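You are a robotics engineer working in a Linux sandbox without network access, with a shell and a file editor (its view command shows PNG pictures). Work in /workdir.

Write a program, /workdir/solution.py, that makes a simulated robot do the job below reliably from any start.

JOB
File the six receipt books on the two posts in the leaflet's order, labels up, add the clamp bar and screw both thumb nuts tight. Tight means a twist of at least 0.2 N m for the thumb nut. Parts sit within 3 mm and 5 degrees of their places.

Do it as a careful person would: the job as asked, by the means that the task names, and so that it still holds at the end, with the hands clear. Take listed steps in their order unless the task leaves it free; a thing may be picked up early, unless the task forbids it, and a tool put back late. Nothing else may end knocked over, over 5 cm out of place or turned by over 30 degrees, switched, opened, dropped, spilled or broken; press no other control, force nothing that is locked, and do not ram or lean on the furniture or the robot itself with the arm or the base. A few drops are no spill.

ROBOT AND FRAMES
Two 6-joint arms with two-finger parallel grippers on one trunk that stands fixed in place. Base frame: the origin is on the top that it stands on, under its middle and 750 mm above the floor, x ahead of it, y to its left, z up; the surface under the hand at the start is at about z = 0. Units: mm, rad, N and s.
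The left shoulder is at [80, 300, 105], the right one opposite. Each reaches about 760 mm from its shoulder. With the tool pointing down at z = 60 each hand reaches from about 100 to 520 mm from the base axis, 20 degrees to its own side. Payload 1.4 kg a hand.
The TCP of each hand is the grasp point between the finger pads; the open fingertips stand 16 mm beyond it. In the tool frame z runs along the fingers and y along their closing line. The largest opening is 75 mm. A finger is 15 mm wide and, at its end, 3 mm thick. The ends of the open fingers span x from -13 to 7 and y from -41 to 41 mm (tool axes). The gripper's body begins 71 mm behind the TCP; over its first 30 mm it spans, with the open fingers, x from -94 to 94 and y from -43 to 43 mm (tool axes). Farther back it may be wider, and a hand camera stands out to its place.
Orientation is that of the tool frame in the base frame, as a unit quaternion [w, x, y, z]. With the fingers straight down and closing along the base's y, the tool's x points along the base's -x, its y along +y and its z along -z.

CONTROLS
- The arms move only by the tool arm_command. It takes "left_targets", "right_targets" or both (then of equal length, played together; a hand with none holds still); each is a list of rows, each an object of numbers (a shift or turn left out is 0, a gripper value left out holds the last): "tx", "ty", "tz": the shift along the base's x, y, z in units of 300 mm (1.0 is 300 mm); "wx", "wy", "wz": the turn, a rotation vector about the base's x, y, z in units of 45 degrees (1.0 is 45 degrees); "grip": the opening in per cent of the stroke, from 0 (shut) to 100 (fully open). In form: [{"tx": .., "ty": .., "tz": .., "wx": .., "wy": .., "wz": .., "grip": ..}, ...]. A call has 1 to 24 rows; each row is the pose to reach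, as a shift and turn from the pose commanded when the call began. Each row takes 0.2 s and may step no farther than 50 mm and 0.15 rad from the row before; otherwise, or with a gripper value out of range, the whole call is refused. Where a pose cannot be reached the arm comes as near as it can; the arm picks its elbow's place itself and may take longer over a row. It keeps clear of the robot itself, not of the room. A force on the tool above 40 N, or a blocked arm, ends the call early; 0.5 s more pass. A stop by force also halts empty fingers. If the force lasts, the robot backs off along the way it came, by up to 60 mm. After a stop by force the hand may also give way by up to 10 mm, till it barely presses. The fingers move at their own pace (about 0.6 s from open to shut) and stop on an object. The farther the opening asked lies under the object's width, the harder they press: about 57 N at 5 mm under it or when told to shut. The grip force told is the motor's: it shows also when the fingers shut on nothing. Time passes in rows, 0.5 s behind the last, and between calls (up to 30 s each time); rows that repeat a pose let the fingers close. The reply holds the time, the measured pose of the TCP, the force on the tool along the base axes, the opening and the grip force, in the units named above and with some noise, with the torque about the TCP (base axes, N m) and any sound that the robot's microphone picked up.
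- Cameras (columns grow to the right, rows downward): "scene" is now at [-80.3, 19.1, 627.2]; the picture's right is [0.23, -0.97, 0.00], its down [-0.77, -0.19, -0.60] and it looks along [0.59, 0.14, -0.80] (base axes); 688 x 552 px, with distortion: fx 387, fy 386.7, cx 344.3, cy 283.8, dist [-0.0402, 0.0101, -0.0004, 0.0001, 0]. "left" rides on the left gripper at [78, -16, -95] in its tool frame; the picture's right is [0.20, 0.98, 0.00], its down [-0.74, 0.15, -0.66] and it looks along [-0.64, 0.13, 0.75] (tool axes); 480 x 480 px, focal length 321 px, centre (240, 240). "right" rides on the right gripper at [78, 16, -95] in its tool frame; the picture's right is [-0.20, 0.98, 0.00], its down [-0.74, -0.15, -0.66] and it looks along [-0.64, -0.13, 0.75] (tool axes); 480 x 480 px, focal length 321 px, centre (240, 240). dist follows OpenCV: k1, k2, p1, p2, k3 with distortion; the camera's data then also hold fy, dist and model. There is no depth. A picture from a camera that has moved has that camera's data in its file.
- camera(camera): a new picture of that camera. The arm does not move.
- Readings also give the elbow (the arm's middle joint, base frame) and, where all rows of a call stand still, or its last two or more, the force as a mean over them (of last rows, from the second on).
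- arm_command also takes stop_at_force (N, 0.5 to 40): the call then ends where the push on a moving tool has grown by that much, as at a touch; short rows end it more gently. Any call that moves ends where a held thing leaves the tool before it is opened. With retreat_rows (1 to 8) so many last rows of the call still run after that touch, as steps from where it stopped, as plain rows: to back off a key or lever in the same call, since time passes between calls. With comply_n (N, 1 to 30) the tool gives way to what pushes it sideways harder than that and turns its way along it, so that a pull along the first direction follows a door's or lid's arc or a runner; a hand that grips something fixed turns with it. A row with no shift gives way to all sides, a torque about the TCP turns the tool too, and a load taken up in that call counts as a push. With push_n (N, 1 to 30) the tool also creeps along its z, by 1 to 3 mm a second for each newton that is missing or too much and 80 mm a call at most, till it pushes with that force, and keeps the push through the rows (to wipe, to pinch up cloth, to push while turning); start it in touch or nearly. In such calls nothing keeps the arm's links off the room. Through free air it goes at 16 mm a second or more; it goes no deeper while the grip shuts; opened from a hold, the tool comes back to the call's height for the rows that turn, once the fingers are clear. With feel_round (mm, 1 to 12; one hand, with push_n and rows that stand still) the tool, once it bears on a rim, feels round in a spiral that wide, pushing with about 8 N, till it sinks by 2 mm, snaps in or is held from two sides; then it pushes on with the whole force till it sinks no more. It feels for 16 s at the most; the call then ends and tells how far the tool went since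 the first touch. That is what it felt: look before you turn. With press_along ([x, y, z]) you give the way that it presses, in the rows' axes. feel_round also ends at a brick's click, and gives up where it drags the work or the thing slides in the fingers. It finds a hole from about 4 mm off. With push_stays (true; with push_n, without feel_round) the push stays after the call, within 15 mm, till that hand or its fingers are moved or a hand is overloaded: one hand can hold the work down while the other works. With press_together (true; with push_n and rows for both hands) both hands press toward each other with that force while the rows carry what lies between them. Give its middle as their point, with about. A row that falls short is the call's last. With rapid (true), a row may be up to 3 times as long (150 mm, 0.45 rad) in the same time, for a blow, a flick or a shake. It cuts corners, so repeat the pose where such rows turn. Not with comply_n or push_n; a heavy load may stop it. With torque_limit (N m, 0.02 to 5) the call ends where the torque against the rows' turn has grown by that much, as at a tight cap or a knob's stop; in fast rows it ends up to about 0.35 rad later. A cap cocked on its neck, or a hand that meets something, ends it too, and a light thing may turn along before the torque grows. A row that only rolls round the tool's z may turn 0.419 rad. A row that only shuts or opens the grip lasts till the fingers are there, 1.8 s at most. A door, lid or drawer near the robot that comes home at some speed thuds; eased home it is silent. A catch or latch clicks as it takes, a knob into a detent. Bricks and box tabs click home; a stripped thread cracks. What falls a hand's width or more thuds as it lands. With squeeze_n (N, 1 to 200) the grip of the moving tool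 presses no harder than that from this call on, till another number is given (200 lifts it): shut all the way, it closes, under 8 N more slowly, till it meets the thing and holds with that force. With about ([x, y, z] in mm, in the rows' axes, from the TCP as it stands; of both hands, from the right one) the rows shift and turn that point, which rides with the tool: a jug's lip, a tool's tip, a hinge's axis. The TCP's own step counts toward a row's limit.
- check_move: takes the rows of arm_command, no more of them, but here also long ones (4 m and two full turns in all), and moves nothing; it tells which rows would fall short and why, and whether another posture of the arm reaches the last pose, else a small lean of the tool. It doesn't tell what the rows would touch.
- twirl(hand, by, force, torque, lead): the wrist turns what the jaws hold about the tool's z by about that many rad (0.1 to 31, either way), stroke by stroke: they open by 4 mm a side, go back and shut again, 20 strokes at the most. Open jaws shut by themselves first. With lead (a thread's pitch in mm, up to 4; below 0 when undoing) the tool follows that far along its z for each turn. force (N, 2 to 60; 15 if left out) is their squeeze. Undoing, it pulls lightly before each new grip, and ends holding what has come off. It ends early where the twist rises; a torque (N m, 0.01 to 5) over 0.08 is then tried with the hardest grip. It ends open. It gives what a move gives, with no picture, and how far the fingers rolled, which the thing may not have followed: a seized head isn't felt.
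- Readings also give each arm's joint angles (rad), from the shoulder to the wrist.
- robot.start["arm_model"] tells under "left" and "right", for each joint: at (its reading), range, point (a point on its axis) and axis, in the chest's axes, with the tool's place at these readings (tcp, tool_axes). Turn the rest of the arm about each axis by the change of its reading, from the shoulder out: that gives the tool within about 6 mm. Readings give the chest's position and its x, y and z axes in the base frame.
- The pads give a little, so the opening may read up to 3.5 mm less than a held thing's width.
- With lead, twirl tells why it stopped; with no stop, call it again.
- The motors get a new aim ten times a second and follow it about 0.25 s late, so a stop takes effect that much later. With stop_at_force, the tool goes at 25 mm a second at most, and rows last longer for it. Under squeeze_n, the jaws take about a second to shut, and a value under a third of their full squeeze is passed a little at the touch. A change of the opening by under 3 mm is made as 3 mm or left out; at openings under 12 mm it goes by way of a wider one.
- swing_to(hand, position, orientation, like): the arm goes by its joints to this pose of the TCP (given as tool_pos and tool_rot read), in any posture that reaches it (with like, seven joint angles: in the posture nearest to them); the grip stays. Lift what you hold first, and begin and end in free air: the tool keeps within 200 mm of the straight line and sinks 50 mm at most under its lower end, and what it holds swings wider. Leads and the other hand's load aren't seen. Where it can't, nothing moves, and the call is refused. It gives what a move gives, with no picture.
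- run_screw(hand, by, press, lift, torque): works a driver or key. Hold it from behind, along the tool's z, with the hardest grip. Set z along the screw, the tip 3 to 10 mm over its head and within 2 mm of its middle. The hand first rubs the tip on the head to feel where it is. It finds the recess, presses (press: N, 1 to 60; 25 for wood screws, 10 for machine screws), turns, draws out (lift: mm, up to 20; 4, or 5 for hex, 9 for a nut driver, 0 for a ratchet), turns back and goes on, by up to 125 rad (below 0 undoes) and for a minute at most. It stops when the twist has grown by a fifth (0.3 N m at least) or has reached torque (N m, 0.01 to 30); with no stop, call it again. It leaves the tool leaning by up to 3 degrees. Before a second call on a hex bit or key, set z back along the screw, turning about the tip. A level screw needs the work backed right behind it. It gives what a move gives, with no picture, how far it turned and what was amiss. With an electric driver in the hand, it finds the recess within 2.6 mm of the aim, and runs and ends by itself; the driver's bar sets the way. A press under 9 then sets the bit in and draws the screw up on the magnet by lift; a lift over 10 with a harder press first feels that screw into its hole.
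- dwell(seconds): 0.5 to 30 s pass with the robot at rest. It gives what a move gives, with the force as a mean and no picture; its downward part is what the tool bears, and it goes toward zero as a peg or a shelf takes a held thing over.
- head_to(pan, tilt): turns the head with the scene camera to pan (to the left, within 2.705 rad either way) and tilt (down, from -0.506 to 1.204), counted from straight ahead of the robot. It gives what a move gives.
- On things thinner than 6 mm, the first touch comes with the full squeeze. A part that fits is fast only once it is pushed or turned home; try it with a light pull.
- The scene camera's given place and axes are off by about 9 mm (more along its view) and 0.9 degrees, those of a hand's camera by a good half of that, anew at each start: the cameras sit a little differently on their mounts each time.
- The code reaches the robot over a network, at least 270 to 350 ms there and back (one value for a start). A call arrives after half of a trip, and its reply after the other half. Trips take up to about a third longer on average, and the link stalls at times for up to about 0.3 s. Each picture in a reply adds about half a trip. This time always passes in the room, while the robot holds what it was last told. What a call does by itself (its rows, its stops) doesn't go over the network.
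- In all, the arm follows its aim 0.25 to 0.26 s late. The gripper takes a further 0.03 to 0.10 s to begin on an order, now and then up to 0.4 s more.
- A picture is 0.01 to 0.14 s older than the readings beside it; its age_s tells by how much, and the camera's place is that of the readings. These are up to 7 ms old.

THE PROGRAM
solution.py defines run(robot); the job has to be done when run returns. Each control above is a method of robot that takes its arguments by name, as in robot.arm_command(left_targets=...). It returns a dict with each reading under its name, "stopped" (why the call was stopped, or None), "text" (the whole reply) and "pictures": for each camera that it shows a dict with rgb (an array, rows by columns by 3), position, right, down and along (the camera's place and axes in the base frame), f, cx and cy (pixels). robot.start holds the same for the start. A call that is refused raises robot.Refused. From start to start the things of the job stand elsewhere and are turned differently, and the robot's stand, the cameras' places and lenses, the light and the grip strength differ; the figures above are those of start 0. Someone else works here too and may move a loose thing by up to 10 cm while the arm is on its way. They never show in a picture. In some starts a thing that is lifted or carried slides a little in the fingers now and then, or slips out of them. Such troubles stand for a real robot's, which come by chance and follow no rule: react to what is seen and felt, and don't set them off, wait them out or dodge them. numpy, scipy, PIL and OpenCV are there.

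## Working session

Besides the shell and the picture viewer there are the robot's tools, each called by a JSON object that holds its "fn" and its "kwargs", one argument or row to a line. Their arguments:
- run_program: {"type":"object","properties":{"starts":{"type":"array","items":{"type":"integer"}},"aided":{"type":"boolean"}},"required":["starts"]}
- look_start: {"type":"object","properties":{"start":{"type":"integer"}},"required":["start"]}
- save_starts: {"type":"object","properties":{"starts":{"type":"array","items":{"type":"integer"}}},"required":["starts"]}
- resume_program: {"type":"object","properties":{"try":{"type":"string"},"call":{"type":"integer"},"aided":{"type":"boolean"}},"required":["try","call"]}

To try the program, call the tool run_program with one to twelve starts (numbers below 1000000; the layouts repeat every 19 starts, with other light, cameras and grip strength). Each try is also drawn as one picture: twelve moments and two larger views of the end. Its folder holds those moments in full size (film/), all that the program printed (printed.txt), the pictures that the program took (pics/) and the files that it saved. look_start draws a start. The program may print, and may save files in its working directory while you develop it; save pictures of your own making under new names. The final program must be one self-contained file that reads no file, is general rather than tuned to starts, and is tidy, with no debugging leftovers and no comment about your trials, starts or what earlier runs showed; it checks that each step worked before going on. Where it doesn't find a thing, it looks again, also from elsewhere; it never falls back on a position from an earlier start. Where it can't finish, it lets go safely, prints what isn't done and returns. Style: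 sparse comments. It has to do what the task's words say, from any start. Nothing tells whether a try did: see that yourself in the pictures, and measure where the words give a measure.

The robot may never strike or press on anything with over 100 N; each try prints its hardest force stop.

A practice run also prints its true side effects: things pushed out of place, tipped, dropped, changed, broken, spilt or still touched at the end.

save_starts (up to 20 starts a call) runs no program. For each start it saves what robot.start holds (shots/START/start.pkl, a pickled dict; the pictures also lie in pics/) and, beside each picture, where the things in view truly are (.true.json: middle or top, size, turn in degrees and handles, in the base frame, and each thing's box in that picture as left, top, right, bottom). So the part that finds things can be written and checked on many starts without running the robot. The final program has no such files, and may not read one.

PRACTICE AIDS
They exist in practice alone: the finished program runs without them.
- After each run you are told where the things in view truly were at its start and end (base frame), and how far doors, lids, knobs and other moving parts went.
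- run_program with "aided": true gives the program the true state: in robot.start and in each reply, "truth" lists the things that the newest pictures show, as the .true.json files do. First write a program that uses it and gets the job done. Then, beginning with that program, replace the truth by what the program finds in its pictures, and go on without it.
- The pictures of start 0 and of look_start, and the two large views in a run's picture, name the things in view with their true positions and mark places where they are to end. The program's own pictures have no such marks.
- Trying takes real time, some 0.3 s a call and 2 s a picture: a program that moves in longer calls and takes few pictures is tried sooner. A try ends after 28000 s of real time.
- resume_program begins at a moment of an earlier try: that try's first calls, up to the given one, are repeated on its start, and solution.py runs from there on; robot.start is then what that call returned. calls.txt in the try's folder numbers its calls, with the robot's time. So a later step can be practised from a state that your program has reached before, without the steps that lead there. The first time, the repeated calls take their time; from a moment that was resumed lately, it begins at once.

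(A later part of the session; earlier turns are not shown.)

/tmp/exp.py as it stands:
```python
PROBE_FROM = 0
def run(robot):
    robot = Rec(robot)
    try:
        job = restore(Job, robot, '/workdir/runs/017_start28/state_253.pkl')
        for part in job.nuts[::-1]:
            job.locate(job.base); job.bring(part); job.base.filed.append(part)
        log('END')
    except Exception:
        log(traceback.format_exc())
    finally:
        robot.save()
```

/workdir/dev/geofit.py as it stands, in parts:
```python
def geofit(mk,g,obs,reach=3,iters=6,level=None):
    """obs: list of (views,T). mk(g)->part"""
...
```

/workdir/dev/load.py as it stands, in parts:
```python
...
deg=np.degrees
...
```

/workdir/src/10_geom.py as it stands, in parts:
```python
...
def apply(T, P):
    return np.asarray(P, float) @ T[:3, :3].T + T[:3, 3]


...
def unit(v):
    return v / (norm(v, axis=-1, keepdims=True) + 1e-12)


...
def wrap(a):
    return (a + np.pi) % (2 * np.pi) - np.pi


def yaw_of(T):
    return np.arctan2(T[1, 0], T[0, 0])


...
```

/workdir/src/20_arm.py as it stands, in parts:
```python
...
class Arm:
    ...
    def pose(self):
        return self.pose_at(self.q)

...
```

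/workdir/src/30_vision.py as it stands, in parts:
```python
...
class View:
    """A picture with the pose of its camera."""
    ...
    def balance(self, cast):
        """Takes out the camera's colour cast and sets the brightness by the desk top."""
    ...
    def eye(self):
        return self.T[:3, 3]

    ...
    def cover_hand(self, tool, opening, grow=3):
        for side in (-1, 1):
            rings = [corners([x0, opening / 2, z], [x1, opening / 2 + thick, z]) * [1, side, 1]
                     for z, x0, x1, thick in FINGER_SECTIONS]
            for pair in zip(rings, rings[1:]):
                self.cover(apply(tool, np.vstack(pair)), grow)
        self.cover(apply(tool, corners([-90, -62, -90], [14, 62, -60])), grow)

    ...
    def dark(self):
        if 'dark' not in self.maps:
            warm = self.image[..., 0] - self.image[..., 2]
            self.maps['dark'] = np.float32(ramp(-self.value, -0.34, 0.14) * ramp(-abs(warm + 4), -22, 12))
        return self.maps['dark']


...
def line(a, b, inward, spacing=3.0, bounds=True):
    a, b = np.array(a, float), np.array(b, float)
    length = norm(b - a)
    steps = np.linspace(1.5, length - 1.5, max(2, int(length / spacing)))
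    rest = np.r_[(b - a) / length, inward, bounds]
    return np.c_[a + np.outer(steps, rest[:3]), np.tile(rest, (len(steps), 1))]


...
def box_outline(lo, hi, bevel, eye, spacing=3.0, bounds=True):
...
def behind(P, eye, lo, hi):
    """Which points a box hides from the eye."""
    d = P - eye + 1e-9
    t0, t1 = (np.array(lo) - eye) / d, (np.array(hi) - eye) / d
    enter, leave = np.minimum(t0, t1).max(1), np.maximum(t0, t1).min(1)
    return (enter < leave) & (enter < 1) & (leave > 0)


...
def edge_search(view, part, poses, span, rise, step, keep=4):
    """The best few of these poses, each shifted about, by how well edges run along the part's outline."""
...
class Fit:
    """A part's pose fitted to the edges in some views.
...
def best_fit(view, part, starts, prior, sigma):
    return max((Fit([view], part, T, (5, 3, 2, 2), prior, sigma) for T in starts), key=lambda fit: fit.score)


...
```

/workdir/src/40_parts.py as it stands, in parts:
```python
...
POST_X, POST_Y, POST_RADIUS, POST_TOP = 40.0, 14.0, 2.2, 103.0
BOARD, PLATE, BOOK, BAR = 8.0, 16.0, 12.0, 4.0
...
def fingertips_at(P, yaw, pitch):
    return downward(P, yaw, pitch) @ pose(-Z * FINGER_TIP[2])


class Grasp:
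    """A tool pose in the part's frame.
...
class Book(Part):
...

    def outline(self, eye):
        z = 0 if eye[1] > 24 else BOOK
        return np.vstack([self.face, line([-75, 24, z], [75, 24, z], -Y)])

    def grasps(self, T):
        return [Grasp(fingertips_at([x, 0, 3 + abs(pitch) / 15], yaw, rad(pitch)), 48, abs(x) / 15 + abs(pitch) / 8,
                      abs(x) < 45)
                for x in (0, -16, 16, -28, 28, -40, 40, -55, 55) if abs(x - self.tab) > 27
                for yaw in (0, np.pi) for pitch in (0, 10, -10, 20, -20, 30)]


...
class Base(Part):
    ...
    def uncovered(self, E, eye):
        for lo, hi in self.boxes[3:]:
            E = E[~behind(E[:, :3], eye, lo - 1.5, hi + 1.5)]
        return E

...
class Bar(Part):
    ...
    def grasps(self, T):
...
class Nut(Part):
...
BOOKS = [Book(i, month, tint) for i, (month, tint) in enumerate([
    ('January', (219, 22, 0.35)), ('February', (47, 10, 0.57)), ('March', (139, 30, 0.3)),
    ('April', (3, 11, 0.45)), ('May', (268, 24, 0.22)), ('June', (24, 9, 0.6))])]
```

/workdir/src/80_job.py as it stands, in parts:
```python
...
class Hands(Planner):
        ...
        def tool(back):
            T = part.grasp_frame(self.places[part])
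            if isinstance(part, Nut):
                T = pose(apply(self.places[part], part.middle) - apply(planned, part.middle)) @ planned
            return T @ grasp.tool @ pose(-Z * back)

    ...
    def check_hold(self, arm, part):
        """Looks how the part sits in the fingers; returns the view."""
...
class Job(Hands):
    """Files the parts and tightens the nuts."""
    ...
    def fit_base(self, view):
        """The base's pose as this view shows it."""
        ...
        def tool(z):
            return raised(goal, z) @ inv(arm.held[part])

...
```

```bash
cd /workdir; cat > dev/bench2.py <<'E'
exec(open('/workdir/dev/load.py').read()); exec(open('/workdir/dev/geofit.py').read())
VERBOSE=False
def mkview(d):
    v=View({**d['pic'],'rgb':cv2.imdecode(d['pic']['rgb'],1)},d['T']); v.cover_hand(d['tool'],d['opening']); v.tool=d['tool']
    return v.balance(d['cast'])
def mkjob(d):
    job=Job.__new__(Job); job.base,job.bar=Base(),Bar(); job.nuts=[Nut('first',-POST_X),Nut('second',POST_X)]; job.parts=[*BOOKS,job.bar,*job.nuts]
    names={p.name:p for p in job.parts}; job.base.filed=[names[n] for n in d['filed']]; job.places={job.base:d['base']}; job.examined={job.base}
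    return job,names[d['plan'][0]]
class A:
    squeeze=50;opening=0
def hold(job,part,d,H):
    a=A(); a.pose=d['tool']; a.held={part:H}; v=mkview(d); v.solids={part:a.pose@H}; job.look=lambda arm:v
    try: job.check_hold(a,part)
    except Failed: return None
    return a.held[part]
E
cat > /tmp/b1.py <<'E'
exec(open('/workdir/dev/bench2.py').read())
D=pickle.load(open('/tmp/bench.pkl','rb'))
for d in D:
    job,part=mkjob(d); _,p,z=d['plan']
    G=[g for g in part.grasps(np.eye(4)) if norm(g.tool[:3,3]-p)<0.3 and norm(g.tool[:3,2]-z)<0.03][:2]
    v=mkview(d['holds'][0])
    H=max((g.held for g in G),key=lambda H:Fit([v],part,v.tool@H,(8,5,3,2,2),sigma=(8,8,8,6,6,6)).score)
    for h in d['holds']:
        H2=hold(job,part,h,H); H=H if H2 is None else H2
    d['H']=H; d['H2']=hold(job,part,d['after'],H)
pickle.dump(D,open('/tmp/bench.pkl','wb'))
E
time python3 /tmp/b1.py
cat > /tmp/b2.py <<'E'
exec(open('/workdir/dev/bench2.py').read())
D=pickle.load(open('/tmp/bench.pkl','rb'))
def errors(d,job,part,v,B):
    true=apply(d['sunk']@d['H'],part.HOLES)
    xs=[part.seats[0][0,3]] if isinstance(part,Nut) else [-40,40]
    tips=apply(B,[[x,14,103] for x in xs])
    if len(xs)==2 and norm(tips[0]-true[0])>40: true=true[::-1]
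    along=unit((tips.mean(0)-v.eye)*[1,1,0]); e=(true-tips).mean(0)
    yaw=0 if len(xs)==1 else deg(wrap(np.arctan2(*(true[1]-true[0])[1::-1])-yaw_of(B)))
    return e@along,e@np.cross(Z,along),yaw
def evaluate(fn,verbose=False):
    R=[]
    for d in D:
        job,part=mkjob(d); v=mkview(d['view']); v.solids={part:v.tool@d['H']}
        try: B=fn(job,v); e=errors(d,job,part,v,B)
        except Failed: e=(9,9,9)
        R.append(e)
        if verbose: print(d['run'][-3:],d['call'],part.name[:8],d['pecks'],np.round(e,1),getattr(job,'note',''))
    R=np.array(R); kinds=np.array([0 if not d['filed'] else 1 if len(d['filed'])<6 else 2 if len(d['filed'])<7 else 3 for d in D])
    for k,n in enumerate(('Jan','books','bar','nuts')):
        r=abs(R[kinds==k]); print(f'   {n:6}',len(r),'median',np.median(r,0),'p85',np.percentile(r,85,0),'max',r.max(0),'mean',R[kinds==k].mean(0))
    return R
if __name__=='__main__': evaluate(lambda job,v:job.fit_base(v),True)
E
time python3 /tmp/b2.py | awk '{printf "%s%s", $0, (NR%2&&NR<108)?"   |   ":"\n"}'
```

```text
190 58 January  3 [-1.6  1.  -0.1]    |   190 83 February 1 [-0.7  0.5  0.1] 
190 169 March bo 1 [-0.   1.1 -0. ]    |   190 192 April bo 1 [ 0.4  0.8 -0.2] 
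190 215 May book 1 [-0.9 -0.1 -0.1]    |   190 240 June boo 1 [ 0.3 -0.1  0.2] 
190 269 clamp ba 1 [ 0.7  0.3 -0.2]    |   190 298 first th 3 [1.1 0.2 0. ] 
190 394 second t 2 [-2.8  0.9  0. ]    |   191 59 January  2 [-1.8 -0.1 -0.1] 
191 83 February 1 [0.7 0.2 0.1]    |   191 135 March bo 1 [0.6 0.3 0.1] 
191 159 April bo 1 [-0.7 -0.4 -0. ]    |   191 182 May book 1 [ 0.4  0.  -0.2] 
191 226 June boo 1 [-0.2  0.   0. ]    |   191 253 clamp ba 1 [ 0.6  0.2 -0.1] 
191 303 first th 3 [-1.4 -0.6  0. ]    |   191 386 second t 4 [-0.5 -0.   0. ] 
192 79 January  1 [-2.3 -0.9 -0.1]    |   192 100 February 1 [ 0.1 -0.6  0. ] 
192 139 March bo 2 [-0.3 -1.2  0.1]    |   192 185 April bo 2 [1.7 0.3 0.1] 
192 209 May book 1 [ 0.1 -0.1 -0.2]    |   192 254 June boo 1 [ 0.6 -0.3  0. ] 
192 280 clamp ba 1 [0.5 0.6 0.2]    |   192 312 first th 14 [-3.9 -0.3  0. ] 
192 326 first th 14 [-2.7  0.2  0. ]    |   192 341 first th 14 [-2.3 -0.   0. ] 
192 423 second t 7 [-2.6 -0.2  0. ]    |   192 436 second t 7 [-2.4 -0.5  0. ] 
193 80 January  1 [ 0.4 -0.4 -0.1]    |   193 103 February 2 [ 2.3 -0.7  0.1] 
193 141 March bo 3 [ 1.6 -1.3  0.7]    |   193 151 March bo 3 [ 0.9 -2.   0.6] 
193 210 April bo 1 [ 0.6 -1.3 -0.1]    |   193 232 May book 1 [-0.7 -0.6 -0.2] 
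193 276 June boo 1 [ 0.2 -0.1  0. ]    |   193 303 clamp ba 1 [-0.1 -0.3 -0.2] 
193 425 first th 2 [-77.2  27.3   0. ]    |   193 435 first th 2 [-77.5  25.5   0. ] 
193 487 first th 4 [-87.7  24.5   0. ]    |   193 497 first th 4 [-87.3  24.5   0. ] 
193 505 first th 4 [-87.3  25.8   0. ]    |   193 514 first th 4 [-86.7  25.3   0. ] 
194 56 January  1 [-0.5  0.2  0.2]    |   194 92 February 7 [ 0.2 -1.   0.8] 
194 107 February 7 [ 0.4 -1.1  0.2]    |   194 135 March bo 7 [-0.8 -2.1  0.5] 
194 150 March bo 7 [-0.2 -1.4  0.1]    |   194 183 April bo 1 [ 0.1 -0.1 -0. ] 
194 209 May book 1 [ 0.5 -0.9  0.3]    |   194 235 June boo 1 [-0.5 -0.8  0. ] 
194 264 clamp ba 3 [ 3.4 -0.5 -0. ]    |   194 295 first th 11 [ 5.1 -0.   0. ] 
194 310 first th 11 [ 3.7 -0.4  0. ]    |   194 325 first th 11 [2.6 0.3 0. ] 
194 407 second t 2 [-2.1  1.6  0. ]    |   196 58 January  1 [ 0.4 -0.4  0.1] 
196 81 February 1 [ 0.5 -0.2 -0.1]    |   196 104 March bo 1 [-0.  -0.6 -0.1] 
196 142 April bo 1 [-0.1  0.  -0.3]    |   196 167 May book 2 [-0.4 -1.   0.2] 
196 193 June boo 1 [ 0.3  0.1 -0.2]    |   196 222 clamp ba 2 [-1.3  0.  -0.3] 
196 251 first th 1 [0.5 0.4 0. ]    |   197 56 January  1 [-0.6 -0.3  0. ] 
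197 101 February 1 [ 2.3 -0.6  0. ]    |   197 124 March bo 1 [ 0.3 -0.1 -0. ] 
197 149 April bo 1 [-0.4 -0.1 -0.1]    |   197 187 May book 1 [0.5 0.1 0.2] 
197 213 June boo 1 [ 0.3 -0.4 -0.1]    |   197 272 clamp ba 1 [-0.8 -0.3  0.1] 
197 299 first th 2 [-2.4 -0.5  0. ]    |   197 401 second t 2 [ 0.8 -0.3  0. ] 
199 60 January  2 [1.6 0.6 0.1]    |   199 96 February 1 [ 1.3  0.5 -0. ] 
199 129 March bo 1 [ 0.4  0.2 -0.1]    |   199 152 April bo 1 [-0.5 -0.3  0. ] 
199 175 May book 1 [-0.1 -0.4 -0.1]    |   199 199 June boo 1 [-0.4 -0.5 -0.1] 
199 228 clamp ba 3 [1.1 0.3 1. ]    |   199 238 clamp ba 3 [ 2.3 -0.4  0. ] 
199 297 first th 15 [-4.  -0.1  0. ]    |   199 312 first th 15 [-1.8  0.2  0. ] 
199 327 first th 15 [-4.4  0.4  0. ]    |   199 337 first th 15 [-1.   0.6  0. ] 
201 66 January  1 [ 0.1 -0.9  0. ]    |   201 90 February 7 [ 2.8 -0.2  0.7] 
201 105 February 7 [ 2.  -0.   0.4]    |   205 78 January  1 [ 0.1  0.1 -0.2] 
205 99 February 1 [0.6 0.4 0.1]    |   205 140 March bo 1 [ 0.1 -0.9  0. ] 
205 184 April bo 1 [ 1.2 -0.3  0.3]    |   205 207 May book 1 [-0.5 -0.5  0.3] 
205 228 June boo 1 [-0.4 -0.4 -0.2]    |   205 254 clamp ba 2 [2.  0.2 0.2] 
205 303 first th 1 [ 1.5 -0.   0. ]    |   205 484 second t 1 [1.4 0.4 0. ] 
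207 78 January  1 [-0.3  0.8  0. ]    |   207 101 February 1 [-0.6  0.5  0.2] 
207 124 March bo 1 [-0.4 -0.3  0. ]    |   207 168 April bo 2 [-1.2 -1.   0.2] 
207 192 May book 1 [-0.8 -0.3 -0.1]    |   207 238 June boo 1 [ 0.5  0.1 -0.2] 
207 265 clamp ba 2 [ 1.9 -0.  -0. ]    |   207 298 first th 7 [2.8 0.3 0. ] 
207 313 first th 7 [2.6 0.3 0. ]    |   207 426 second t 3 [-0.9  0.   0. ] 
   Jan    11 median [0.54 0.44 0.09] p85 [1.68 0.92 0.14] max [2.34 1.   0.16] mean [-0.41 -0.03 -0.01]
   books  55 median [0.48 0.43 0.11] p85 [1.15 1.05 0.28] max [2.82 2.1  0.78] mean [ 0.26 -0.36  0.07]
   bar    11 median [1.09 0.26 0.2 ] p85 [2.18 0.48 0.25] max [3.4  0.64 0.98] mean [0.93 0.01 0.06]
   nuts   31 median [2.6  0.39 0.  ] p85 [77.34 24.49  0.  ] max [87.73 27.27  0.  ] mean [-16.67   5.03   0.  ]
real	0m35.320s
user	0m35.371s
sys	0m1.348s

real	0m10.911s
user	0m10.988s
sys	0m0.402s
```

```bash
cd /workdir; cp -r src /tmp/src_025; python3 - <<'E'
import re
p='src/40_parts.py'; s=open(p).read()
old=s[s.index("    def outline(self, eye):\n        z = 0 if eye[1] > 24"):s.index("    def grasps(self, T):\n        return [Grasp(fingertips_at([x, 0, 3 +")]
new='''    def outline(self, eye):
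        if eye[1] < 24:
            return np.vstack([self.face, line([-75, 24, BOOK], [75, 24, BOOK], -Y)])
        ends = [line([x, 24, 0], [x, 24, BOOK], -np.sign(x) * X) for x in (-75, 75) if unit(eye - Y * 24)[1] > 0.3]
        return np.vstack([self.face, line([-75, 24, 0], [75, 24, 0], -Y), *ends])

'''
s=s.replace(old,new)
open(p,'w').write(s)
E
cat > /tmp/b3.py <<'E'
exec(open('/tmp/b2.py').read().replace("if __name__=='__main__'","if 0"))
D=[d for d in D if not (d['run'].endswith('193') and d['call']>400)]
class Joint:
    def __init__(s,base,plate=True,posts=True,bar=True,lower=True): s.base=base; s.o=(plate,posts,bar,lower); s.books=[p for p in base.filed if isinstance(p,Book)]
    def colour(s,view): return s.books[-1].colour(view) if s.books else view.dark()
    def outline(s,eye):
        b=s.base; out=[]
        if s.o[0] or not s.books:
            E=b.uncovered(box_outline(*b.frame[0],2,eye,4),eye); E[:,9]=not s.books; out.append(E)
        if s.o[1]: out.append(b.posts.outline(eye))
        for i,p in enumerate(b.filed[:7]):
            if i==6 and not s.o[2] or i<len(s.books)-1 and not s.o[3]: continue
            at=p.seats[0][:3,3]; E=p.outline(eye-at).copy(); E[:,:3]+=at; E[:,9]*=p is s.books[-1]
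            for later in b.filed[i+1:]:
                for lo,hi in later.boxes+later.seats[0][:3,3]: E=E[~behind(E[:,:3],eye,lo-1,hi+1)]
            out.append(E)
        return np.vstack(out)
def method(tilt,opts,post=None,zs=5):
    def fn(job,v):
        m=Joint(job.base,*opts); base=job.places[job.base]
        fit=best_fit(v,m,edge_search(v,m,[base],7,6,1.0),base,(15,15,zs,tilt,tilt,3))
        job.note=(round(float(fit.score),2),fit.count); T=fit.T
        if post: 
            T=Fit([v],job.base.posts,T,(3,2,2),sigma=post).T
        return T
    return fn
if __name__=='__main__':
    print('old'); evaluate(lambda job,v:job.fit_base(v))
    for tilt in (0.8,0.2):
        for opts in ((1,1,1,1),(0,1,1,0)):
            print(tilt,opts); evaluate(method(tilt,opts))
E
time python3 /tmp/b3.py
```

```text
old
   Jan    11 median [0.54 0.44 0.09] p85 [1.68 0.92 0.14] max [2.34 1.   0.16] mean [-0.41 -0.03 -0.01]
   books  55 median [0.48 0.43 0.11] p85 [1.15 1.05 0.28] max [2.82 2.1  0.78] mean [ 0.26 -0.36  0.07]
   bar    11 median [1.09 0.26 0.2 ] p85 [2.18 0.48 0.25] max [3.4  0.64 0.98] mean [0.93 0.01 0.06]
   nuts   25 median [2.32 0.3  0.  ] p85 [3.29 0.52 0.  ] max [5.12 1.61 0.  ] mean [-0.48  0.13  0.  ]
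0.8 (1, 1, 1, 1)
   Jan    11 median [0.56 0.37 0.04] p85 [1.89 0.91 0.14] max [2.3  1.   0.14] mean [-0.46 -0.02 -0.02]
   books  55 median [0.56 0.33 0.19] p85 [1.1  0.86 0.48] max [2.67 1.57 1.06] mean [-0.04 -0.06  0.02]
   bar    11 median [0.99 0.39 0.23] p85 [1.65 0.91 0.6 ] max [2.55 1.23 0.97] mean [ 0.37 -0.16 -0.01]
   nuts   25 median [1.6  0.28 0.  ] p85 [3.81 0.71 0.  ] max [5.2  1.79 0.  ] mean [-1.09 -0.11  0.  ]
0.8 (0, 1, 1, 0)
   Jan    11 median [0.56 0.37 0.04] p85 [1.89 0.91 0.14] max [2.3  1.   0.14] mean [-0.46 -0.02 -0.02]
   books  55 median [0.8  0.37 0.19] p85 [1.49 0.79 0.46] max [2.67 1.76 0.86] mean [ 0.28 -0.16  0.11]
   bar    11 median [1.   0.3  0.18] p85 [2.12 0.67 0.6 ] max [3.   0.85 0.97] mean [ 0.48 -0.11 -0.03]
   nuts   25 median [1.65 0.32 0.  ] p85 [4.86 0.79 0.  ] max [5.83 1.74 0.  ] mean [-0.76 -0.04  0.  ]
0.2 (1, 1, 1, 1)
   Jan    11 median [0.56 0.38 0.12] p85 [1.77 0.86 0.19] max [2.09 1.08 0.32] mean [-0.72 -0.01 -0.07]
   books  55 median [0.59 0.31 0.18] p85 [1.12 0.81 0.49] max [2.11 1.29 1.05] mean [ 0.04 -0.09  0.02]
   bar    11 median [0.85 0.33 0.21] p85 [1.73 0.86 0.59] max [2.4  1.19 0.9 ] mean [ 0.08 -0.11 -0.08]
   nuts   25 median [1.47 0.38 0.  ] p85 [3.55 0.67 0.  ] max [5.41 1.55 0.  ] mean [-1.07 -0.16  0.  ]
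0.2 (0, 1, 1, 0)
   Jan    11 median [0.56 0.38 0.12] p85 [1.77 0.86 0.19] max [2.09 1.08 0.32] mean [-0.72 -0.01 -0.07]
   books  55 median [0.66 0.34 0.19] p85 [1.34 0.78 0.47] max [2.43 1.64 0.82] mean [ 0.29 -0.14  0.09]
   bar    11 median [0.82 0.34 0.19] p85 [2.12 0.84 0.59] max [2.76 1.12 0.92] mean [ 0.21 -0.13 -0.07]
   nuts   25 median [1.71 0.4  0.  ] p85 [3.74 0.7  0.  ] max [5.81 1.74 0.  ] mean [-1.01 -0.11  0.  ]
real	1m9.792s
user	1m9.556s
sys	0m1.551s
```

```bash
cd /workdir; awk '/CHECKPOINT.*first thumb/{f=1} f' runs/025_start196/debug.txt | grep -v "peck" | cut -c1-170 | head -64; ls runs/025_start196/*.pkl | tail -3
```

```text
 323  827.6 CHECKPOINT 323 first thumb nut
 327  836.7    examine second thumb nut [ 511.67 -276.5    14.  ] 
        0.56 (507.1,-278.3,5.5) yaw 98.1 up [40.38  6.42] 
        0.56 (507.6,-278.0,4.8) yaw 99.6 up [40.09  6.04] 
        0.48 (522.6,-275.6,15.1) yaw -87.6 up [-44.99  -6.03] 
        0.41 (521.9,-276.6,14.5) yaw -106.4 up [-46.53  -0.32]
 334  856.9    examine second thumb nut [400   0  12]
 338  865.9    examine second thumb nut [330.   0.  12.]
 340  869.9    examine second thumb nut [480.   0.  12.]
 347  891.8    examine second thumb nut [ 330. -150.   12.]
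 352  907.0    examine second thumb nut [330. 150.  12.]
 359  926.3    examine second thumb nut [ 480. -150.   12.] 
        0.32 (438.3,-79.1,2.0) yaw -160.9 up [-11.45  33.81] 
        0.30 (521.5,-268.7,9.2) yaw 0.5 up [  0.51 -56.44] 
        0.29 (519.1,-282.3,8.3) yaw -169.0 up [-9.56 38.58] 
        0.26 (514.3,-284.7,6.2) yaw 147.7 up [24.11 37.76]
 366  946.0    examine second thumb nut [480. 150.  12.]
 370  955.0    examine second thumb nut [180.   0.  12.]
 377  975.0    examine second thumb nut [ 180. -150.   12.]
 381  987.3    examine second thumb nut [180. 150.  12.]
 386 1003.1    examine second thumb nut [ 330. -300.   12.]
 391 1015.9    examine second thumb nut [330. 300.  12.]
 396 1031.6    examine second thumb nut [ 480. -300.   12.] 
        0.66 (508.4,-276.4,2.4) yaw 101.3 up [42.97  6.06] 
        0.63 (506.3,-276.8,6.3) yaw 108.2 up [38.49  7.55] 
        0.56 (520.8,-274.3,17.8) yaw -91.0 up [-43.39  -5.91] 
        0.44 (523.1,-274.9,14.6) yaw -56.5 up [-44.7   -6.94]
 398 1038.6 second thumb nut (508.4,-276.4,2.4) yaw 101.3 up [42.97  6.06] right 7.2 [-9.84  0.   15.64] [ 0.87 -0.   -0.5 ] RELAY
 400 1044.3    refit second thumb nut 0.65 66 [ 3.3 -1.6 -4.9 -0.8  2.2  0.5]
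 402 1046.5    refit second thumb nut 0.72 48 [-3.1  0.6  5.8  0.4 -3.5  0.3]
 406 1056.4    at grasp [ 0.4 -0.   1.7  0.2 -0.2  0. ]
 407 1057.7    opening 23.9 57.9
 409 1059.3    hold 0.79 24 [-1.1 -0.3 -1.1  0.5 -4.  -0.8] 23.9 57.8
 413 1071.9    laid (236.9,-60.0,1.6) yaw 0.7 up [17.88  0.08] [ 1.2  1.2  2.   0.1 -0.4  0.2] [-3.7 -1.4  9.5]
 419 1083.9    examine second thumb nut [241.22 -58.75   9.93] 
        0.87 (234.9,-59.2,2.0) yaw -7.1 up [ 0.39 -0.14] 
        0.87 (234.8,-59.2,2.0) yaw -1.1 up [0.53 0.02] 
        0.87 (234.9,-59.2,2.0) yaw -8.5 up [ 0.38 -0.16] 
        0.86 (234.8,-59.2,2.0) yaw 94.2 up [ 0.64 -0.37]
 419 1083.9 second thumb nut (234.9,-59.2,2.0) yaw -7.1 up [ 0.39 -0.14] right 3.0 [-9.4   0.   21.24] [ 0.59  0.   -0.81] direct
 421 1087.4    refit second thumb nut 0.92 73 [0.6 0.1 1.5 0.2 0.1 0. ]
 423 1089.3    refit second thumb nut 0.94 75 [-0.9 -0.4  0.1  0.3  0.2 -0. ]
 427 1099.0    at grasp [ 0.2 -0.6  0.3 -0.1 -0.2  0. ]
 428 1100.3    opening 24.1 57.8
 429 1102.1 FAILED second thumb nut stopped in row 4 (right hand): the held thing left the tool; the commanded pose is now the measured one
 440 1126.0    examine second thumb nut [ 213.87 -100.06   11.52] 
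        0.82 (218.0,-100.5,-3.0) yaw -8.7 up [0.98 0.02] 
        0.82 (218.1,-100.5,-3.1) yaw 3.9 up [ 0.99 -0.07] 
        0.81 (218.1,-100.4,-3.1) yaw 5.1 up [ 0.97 -0.08] 
        0.81 (218.1,-100.5,-3.0) yaw 6.0 up [ 0.94 -0.13]
 440 1126.0 second thumb nut (218.0,-100.5,-3.0) yaw -8.7 up [0.98 0.02] right 3.0 [-9.4   0.   21.24] [ 0.59  0.   -0.81] direct
 442 1129.5    refit second thumb nut 0.71 73 [ 1.1 -0.2  1.3 -0.2 -0.5  0. ]
 444 1131.4    refit second thumb nut 0.6 76 [ 1.  -0.8 -0.9  0.6  0.3 -0. ]
 448 1141.8    at grasp [ 0.6 -1.  -0.8 -0.3 -0.3  0.1]
 449 1143.0    opening 22.5 57.9
 451 1144.7    hold 0.52 45 [-0.8 -1.1  2.   1.2 -0.3 -0.9] 22.5 58.2
 451 1144.7 FAILED second thumb nut it slipped
 460 1168.4    laid (240.0,-60.0,0.0) yaw 0.0 up [0. 0.] [ 0.5  2.1 -2.   0.4 -0.3  0.3] [-0.4  0.7  6.4]
 462 1171.5 second thumb nut (240.6,-57.7,0.0) yaw 0.3 up [-0. -0.] right 3.0 [-9.4   0.   21.24] [ 0.59  0.   -0.81] direct
 464 1173.8    refit second thumb nut 0.73 73 [ 0.3  0.4 -2.  -0.2  0.6  0. ]
 466 1175.6    refit second thumb nut 0.6 74 [-2.5 -1.   1.5 -0.7 -1.9  0. ]
 469 1182.3    at grasp [-0.   0.8  0.7  0.1  0.2  0.1]
 470 1183.6    opening 22.4 57.8
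 472 1185.3    hold 0.5 39 [ -0.1   0.8  -5.1   0.7 -10.8  -0.3] 22.4 57.6
runs/025_start196/state_44.pkl
runs/025_start196/state_65.pkl
runs/025_start196/state_90.pkl
```

```bash
cd /workdir && wc -l src/*.py dev/*.py && cat dev/build.sh && cat src/10_geom.py src/20_arm.py
```

```text
   102 src/10_geom.py
   200 src/20_arm.py
   341 src/30_vision.py
   253 src/40_parts.py
    77 src/50_calib.py
   294 src/60_desk.py
   150 src/70_plan.py
   418 src/80_job.py
    42 dev/bench.py
    16 dev/bench2.py
    25 dev/cols.py
    10 dev/crop.py
    20 dev/full.py
    22 dev/geofit.py
    49 dev/kin0.py
    42 dev/lib0.py
    58 dev/load.py
    19 dev/meas.py
    11 dev/mont.py
    15 dev/moves.py
    62 dev/rec.py
    23 dev/t1.py
    16 dev/t10.py
    14 dev/t11.py
    22 dev/t12.py
    15 dev/t13.py
    20 dev/t14.py
    34 dev/t2.py
    27 dev/t3.py
    12 dev/t4.py
    10 dev/t5.py
    29 dev/t6.py
    28 dev/t7.py
    22 dev/t8.py
    30 dev/t9.py
    10 dev/truth.py
    22 dev/views.py
    67 dev/vis0.py
  2627 total
#!/bin/bash
# usage: build.sh exp.py
cd /workdir; cat src/*.py dev/rec.py $1 > solution.py; python3 -c "import solution"
"""Files six receipt books on a two-post base, adds the clamp bar and tightens both thumb nuts."""
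import itertools
from collections import namedtuple
from contextlib import suppress

import cv2
import numpy as np
from numpy.linalg import norm
from scipy.optimize import least_squares
from scipy.spatial.transform import Rotation

rad = np.radians
X, Y, Z = np.eye(3)


def rot(v):
    return cv2.Rodrigues(np.array(v, float))[0]


def rotvec(R):
    return Rotation.from_matrix(R).as_rotvec()


def pose(p=(0, 0, 0), R=None):
    T = np.eye(4)
    T[:3, 3] = p
    if R is not None:
        T[:3, :3] = R
    return T


def turn(v):
    return pose(R=rot(v))


def inv(T):
    return pose(-T[:3, :3].T @ T[:3, 3], T[:3, :3].T)


def apply(T, P):
    return np.asarray(P, float) @ T[:3, :3].T + T[:3, 3]


def nudge(x):
    return pose(x[:3], rot(x[3:6]))


def unit(v):
    return v / (norm(v, axis=-1, keepdims=True) + 1e-12)


def ortho(R):
    U, _, V = np.linalg.svd(R)
    return U @ V


def wrap(a):
    return (a + np.pi) % (2 * np.pi) - np.pi


def yaw_of(T):
    return np.arctan2(T[1, 0], T[0, 0])


def tilt_of(T):
    return np.arccos(np.clip(T[2, 2], -1, 1))


def flat(x, y, z, yaw):
    return pose([x, y, z], rot(Z * yaw))


def gap(A, B):
    """Shift and turn, in the outer frame's axes, that take A to B."""
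    return np.r_[B[:3, 3] - A[:3, 3], rotvec(B[:3, :3] @ A[:3, :3].T)]


def moved(T, x):
    return pose(T[:3, 3] + x[:3], rot(x[3:6]) @ T[:3, :3])


def raised(T, dz):
    return pose(Z * dz) @ T


CORNERS = np.array(list(itertools.product((0, 1), repeat=3)))


def corners(lo, hi):
    return np.where(CORNERS, hi, lo).astype(float)


DOWN = pose(R=np.diag([-1.0, 1.0, -1.0]))


def downward(p, yaw, pitch=0.0):
    """Tool pose with the camera looking toward yaw; a positive pitch leans the fingers that way."""
    return pose(p) @ turn(Z * yaw) @ turn(-Y * pitch) @ DOWN


class Failed(Exception):
    """A step did not work and may be tried anew."""


JOINTS = [0, 1, 3, 4, 5, 6]
OPEN = 75.0
CAMERA_AT = {'left': [77.7, -16.2, -94.7], 'right': [77.7, 16.2, -94.7]}


class Arm:
    """One arm. Poses are true ones: the readings corrected by the calibration."""

    def __init__(self, robot, side):
        self.robot, self.side = robot, side
        start = robot.start
        model, chest = start['arm_model'][side], np.array(start['chest position'])
        self.home = np.array(model['at'])[JOINTS]
        self.limits = np.array(model['range'])[JOINTS]
        self.points = np.array(model['point'])[JOINTS] + chest
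        self.axes = unit(np.array(model['axis'])[JOINTS])
        self.tool = pose(np.array(model['tcp']) + chest, ortho(np.array(model['tool_axes']).T))
        self.foot = self.points[0, :2]
        self.offsets, self.shift = np.zeros(6), np.zeros(3)
        self.cast = np.ones(3)
        self.held = {}
        self.note(start)
        camera = camera_pose(start['pictures'][side])
        self.given_mount = pose(CAMERA_AT[side], self.read[:3, :3].T @ camera[:3, :3])
        self.mount = self.given_mount.copy()
        self.camera_shifts = [camera[:3, 3] - (self.read @ self.given_mount)[:3, 3]]

    def chain(self, q):
        """Tool pose at these joint angles, and its Jacobian."""
        T, axes, points = np.eye(4), [], []
        for axis, point, angle in zip(self.axes, self.points, q - self.home):
            axes.append(T[:3, :3] @ axis)
            points.append(apply(T, point))
            R = rot(axis * angle)
            T = T @ pose(point - R @ point, R)
        T, axes = T @ self.tool, np.array(axes)
        return T, np.vstack([np.cross(axes, T[:3, 3] - points).T, axes.T])

    def angles(self, T, q):
        scale = np.array([1, 1, 1, 200, 200, 200])
        for _ in range(16):
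            now, J = self.chain(q)
            error, J = gap(now, T) * scale, J * scale[:, None]
            if norm(error) < 0.03:
                return q
            step = np.linalg.solve(J.T @ J + 10 * np.eye(6), J.T @ error)
            q = q + step * min(1, 0.6 / abs(step).max())
        return None

    def solve(self, T, margin=0.03):
        """Joint angles that reach a true pose, or None."""
        T = pose(-self.shift) @ T
        x, y = apply(T, [-44, 0, -165])[:2] - self.foot
        azimuth = np.arctan2(y, x)
        if np.hypot(x, y) > 530:
            return None
        across = rot(Z * azimuth) @ Y
        roll = np.arctan2(T[:3, 0] @ across, T[:3, 1] @ across)
        q = self.home.copy()
        q[0], q[5] = azimuth * np.sign(self.axes[0, 2]), -roll * np.sign(self.axes[5, 2])
        q = self.angles(T, q)
        if q is None:
            return None
        q = q - self.offsets
        return q if self.room(q) > margin else None

    def room(self, q):
        """How far the joints are from their ends and the elbow from straight."""
        return min((q - self.limits[:, 0]).min(), (self.limits[:, 1] - q).min(), (q[2] - 0.35) / 2)

    def reach(self, T, most=50):
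        """Joint angles for a pose, with the fingers leaning outward as far as that needs."""
        out = unit(np.r_[T[:2, 3] - self.foot, 0])
        for lean in range(0, most + 1, 3):
            q = self.solve(moved(T, np.r_[0, 0, 0, np.cross(out, Z) * rad(lean)]))
            if q is not None:
                return q
        return None

    def cramped(self, q):
        """Whether the hand is so near an arm's foot or the head's mast that it may meet them."""
        P = apply(self.pose_at(q), [[0, 0, 0], [-44, 0, -100]])[:, :2]
        return any(norm(P - self.foot * [1, side] * abs(side), axis=1).min() < 170 for side in (-1, 0, 1))

    def pose_at(self, q):
        return pose(self.shift) @ self.chain(q + self.offsets)[0]

    def note(self, reply):
        def get(name):
            return np.array(reply[f'{self.side}_{name}'], float)

        self.read = pose(get('tool_pos'), Rotation.from_quat(np.roll(get('tool_rot'), -1)).as_matrix())
        rough = get('joint angles')[JOINTS]
        fine = self.angles(self.read, rough)
        self.q = rough if fine is None else fine
        self.opening, self.squeeze, self.force = float(get('opening')), float(get('grasp_force')), get('wrist_force')
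        self.reply = reply
        return reply

    @property
    def pose(self):
        return self.pose_at(self.q)

    def targets(self, steps, grip=None):
        rows = [dict(zip(('tx', 'ty', 'tz', 'wx', 'wy', 'wz'), np.r_[step[:3] / 300, step[3:] / rad(45)].tolist()))
                for step in steps]
        if grip is not None:
            for row, opening in zip(rows, np.broadcast_to(grip, len(rows))):
                row['grip'] = float(np.clip(opening / OPEN * 100, 0, 100))
        return {f'{self.side}_targets': rows}

    def rows(self, steps, grip=None, **options):
        """Runs shifts and turns counted from the present command; returns why it was stopped, if it was."""
        try:
            reply = self.note(self.robot.arm_command(**self.targets(steps, grip), **options))
        except self.robot.Refused as refusal:
            return str(refusal)
        return reply['stopped'] or ('out of reach' if 'out of reach' in reply['text'] else None)

    def allows(self, path):
        """Whether the robot finds that the arm keeps clear of its body along these joint angles."""
        steps, count = [np.zeros(6)], 24 // len(path)
        for a, b in zip([self.q] + path, path):
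            for i in range(count):
                step = gap(self.read, self.chain(a + (b - a) * (i + 1) / count)[0])
                if norm(step[3:] - steps[-1][3:]) > np.pi:
                    step[3:] -= 2 * np.pi * unit(step[3:])
                steps.append(step)
        return 'fall short' not in self.robot.check_move(**self.targets(steps[1:]))['text']

    def follow(self, path, speed=35, grip=None, **options):
        """Moves through joint angles at speed mm a row; returns why it was stopped, if it was."""
        poses, last = [], self.q
        for q in path:
            rates = np.array([self.chain(last + (q - last) * s)[1] @ (q - last) for s in (0, 0.5, 1)])
            count = int(max(norm(rates[:, :3], axis=1).max() / speed, norm(rates[:, 3:], axis=1).max() / 0.12)) + 1
            poses += [self.chain(last + (q - last) * (i + 1) / count)[0] for i in range(count)]
            last = q
        for i in range(0, len(poses), 24):
            stopped = self.rows([gap(self.read, T) for T in poses[i:i + 24]], grip, **options)
            if stopped:
                return stopped
        return None

    def glide(self, T, speed=15, **options):
        """Moves in a straight line."""
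        start = self.pose
        step = gap(start, T)
        count = int(norm(step[:3]) / 20) + 1
        path = [self.reach(moved(start, step * (i + 1) / count)) for i in range(count)]
        if any(q is None for q in path):
            raise Failed('out of reach')
        stopped = self.follow(path, speed, **options)
        if stopped:
            raise Failed(stopped)

    def step_to(self, T):
        """The row that leads to a true pose near by."""
        q = self.reach(T)
        if q is None:
            raise Failed('out of reach')
        return gap(self.read, self.chain(q)[0])

    def settle(self, T, tolerance=0.6, passes=3):
        """Works off what friction leaves of a move, ending each pass in a fading shake that frees the joints."""
        for i in range(passes):
            error = gap(self.pose, T)
            if i and norm(error[:2]) < tolerance and abs(error[2]) < 2 * tolerance and norm(error[3:]) < rad(tolerance):
                break
            step, lead = self.step_to(T), int(max(norm(error[:3]) / 10, norm(error[3:]) / 0.08)) + 1
            if lead > 12:
                self.glide(T)
                continue
            rows = [step * (k + 1) / lead for k in range(lead)]
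            stopped = self.rows(rows + [step + circling(k / 4, 2.5 * (1 - k / 10)) for k in range(11)])
            if stopped:
                raise Failed(stopped)

    def grip(self, opening, **options):
        self.rows([np.zeros(6)], opening, **options)

    def look(self):
        picture = self.robot.camera(camera=self.side)['pictures'][self.side]
        camera = camera_pose(picture)
        self.camera_shifts.append(camera[:3, 3] - (self.read @ self.given_mount)[:3, 3])
        read = pose(-np.median(self.camera_shifts, 0)) @ camera @ inv(self.given_mount)
        q = self.angles(read, self.q)
        if q is not None:
            self.read, self.q = read, q
        return picture


def circling(turns, radius):
    return np.r_[radius * np.cos(2 * np.pi * turns), radius * np.sin(2 * np.pi * turns), 0, 0, 0, 0]


def camera_pose(picture):
    return pose(picture['position'], ortho(np.array([picture[k] for k in ('right', 'down', 'along')]).T))
```

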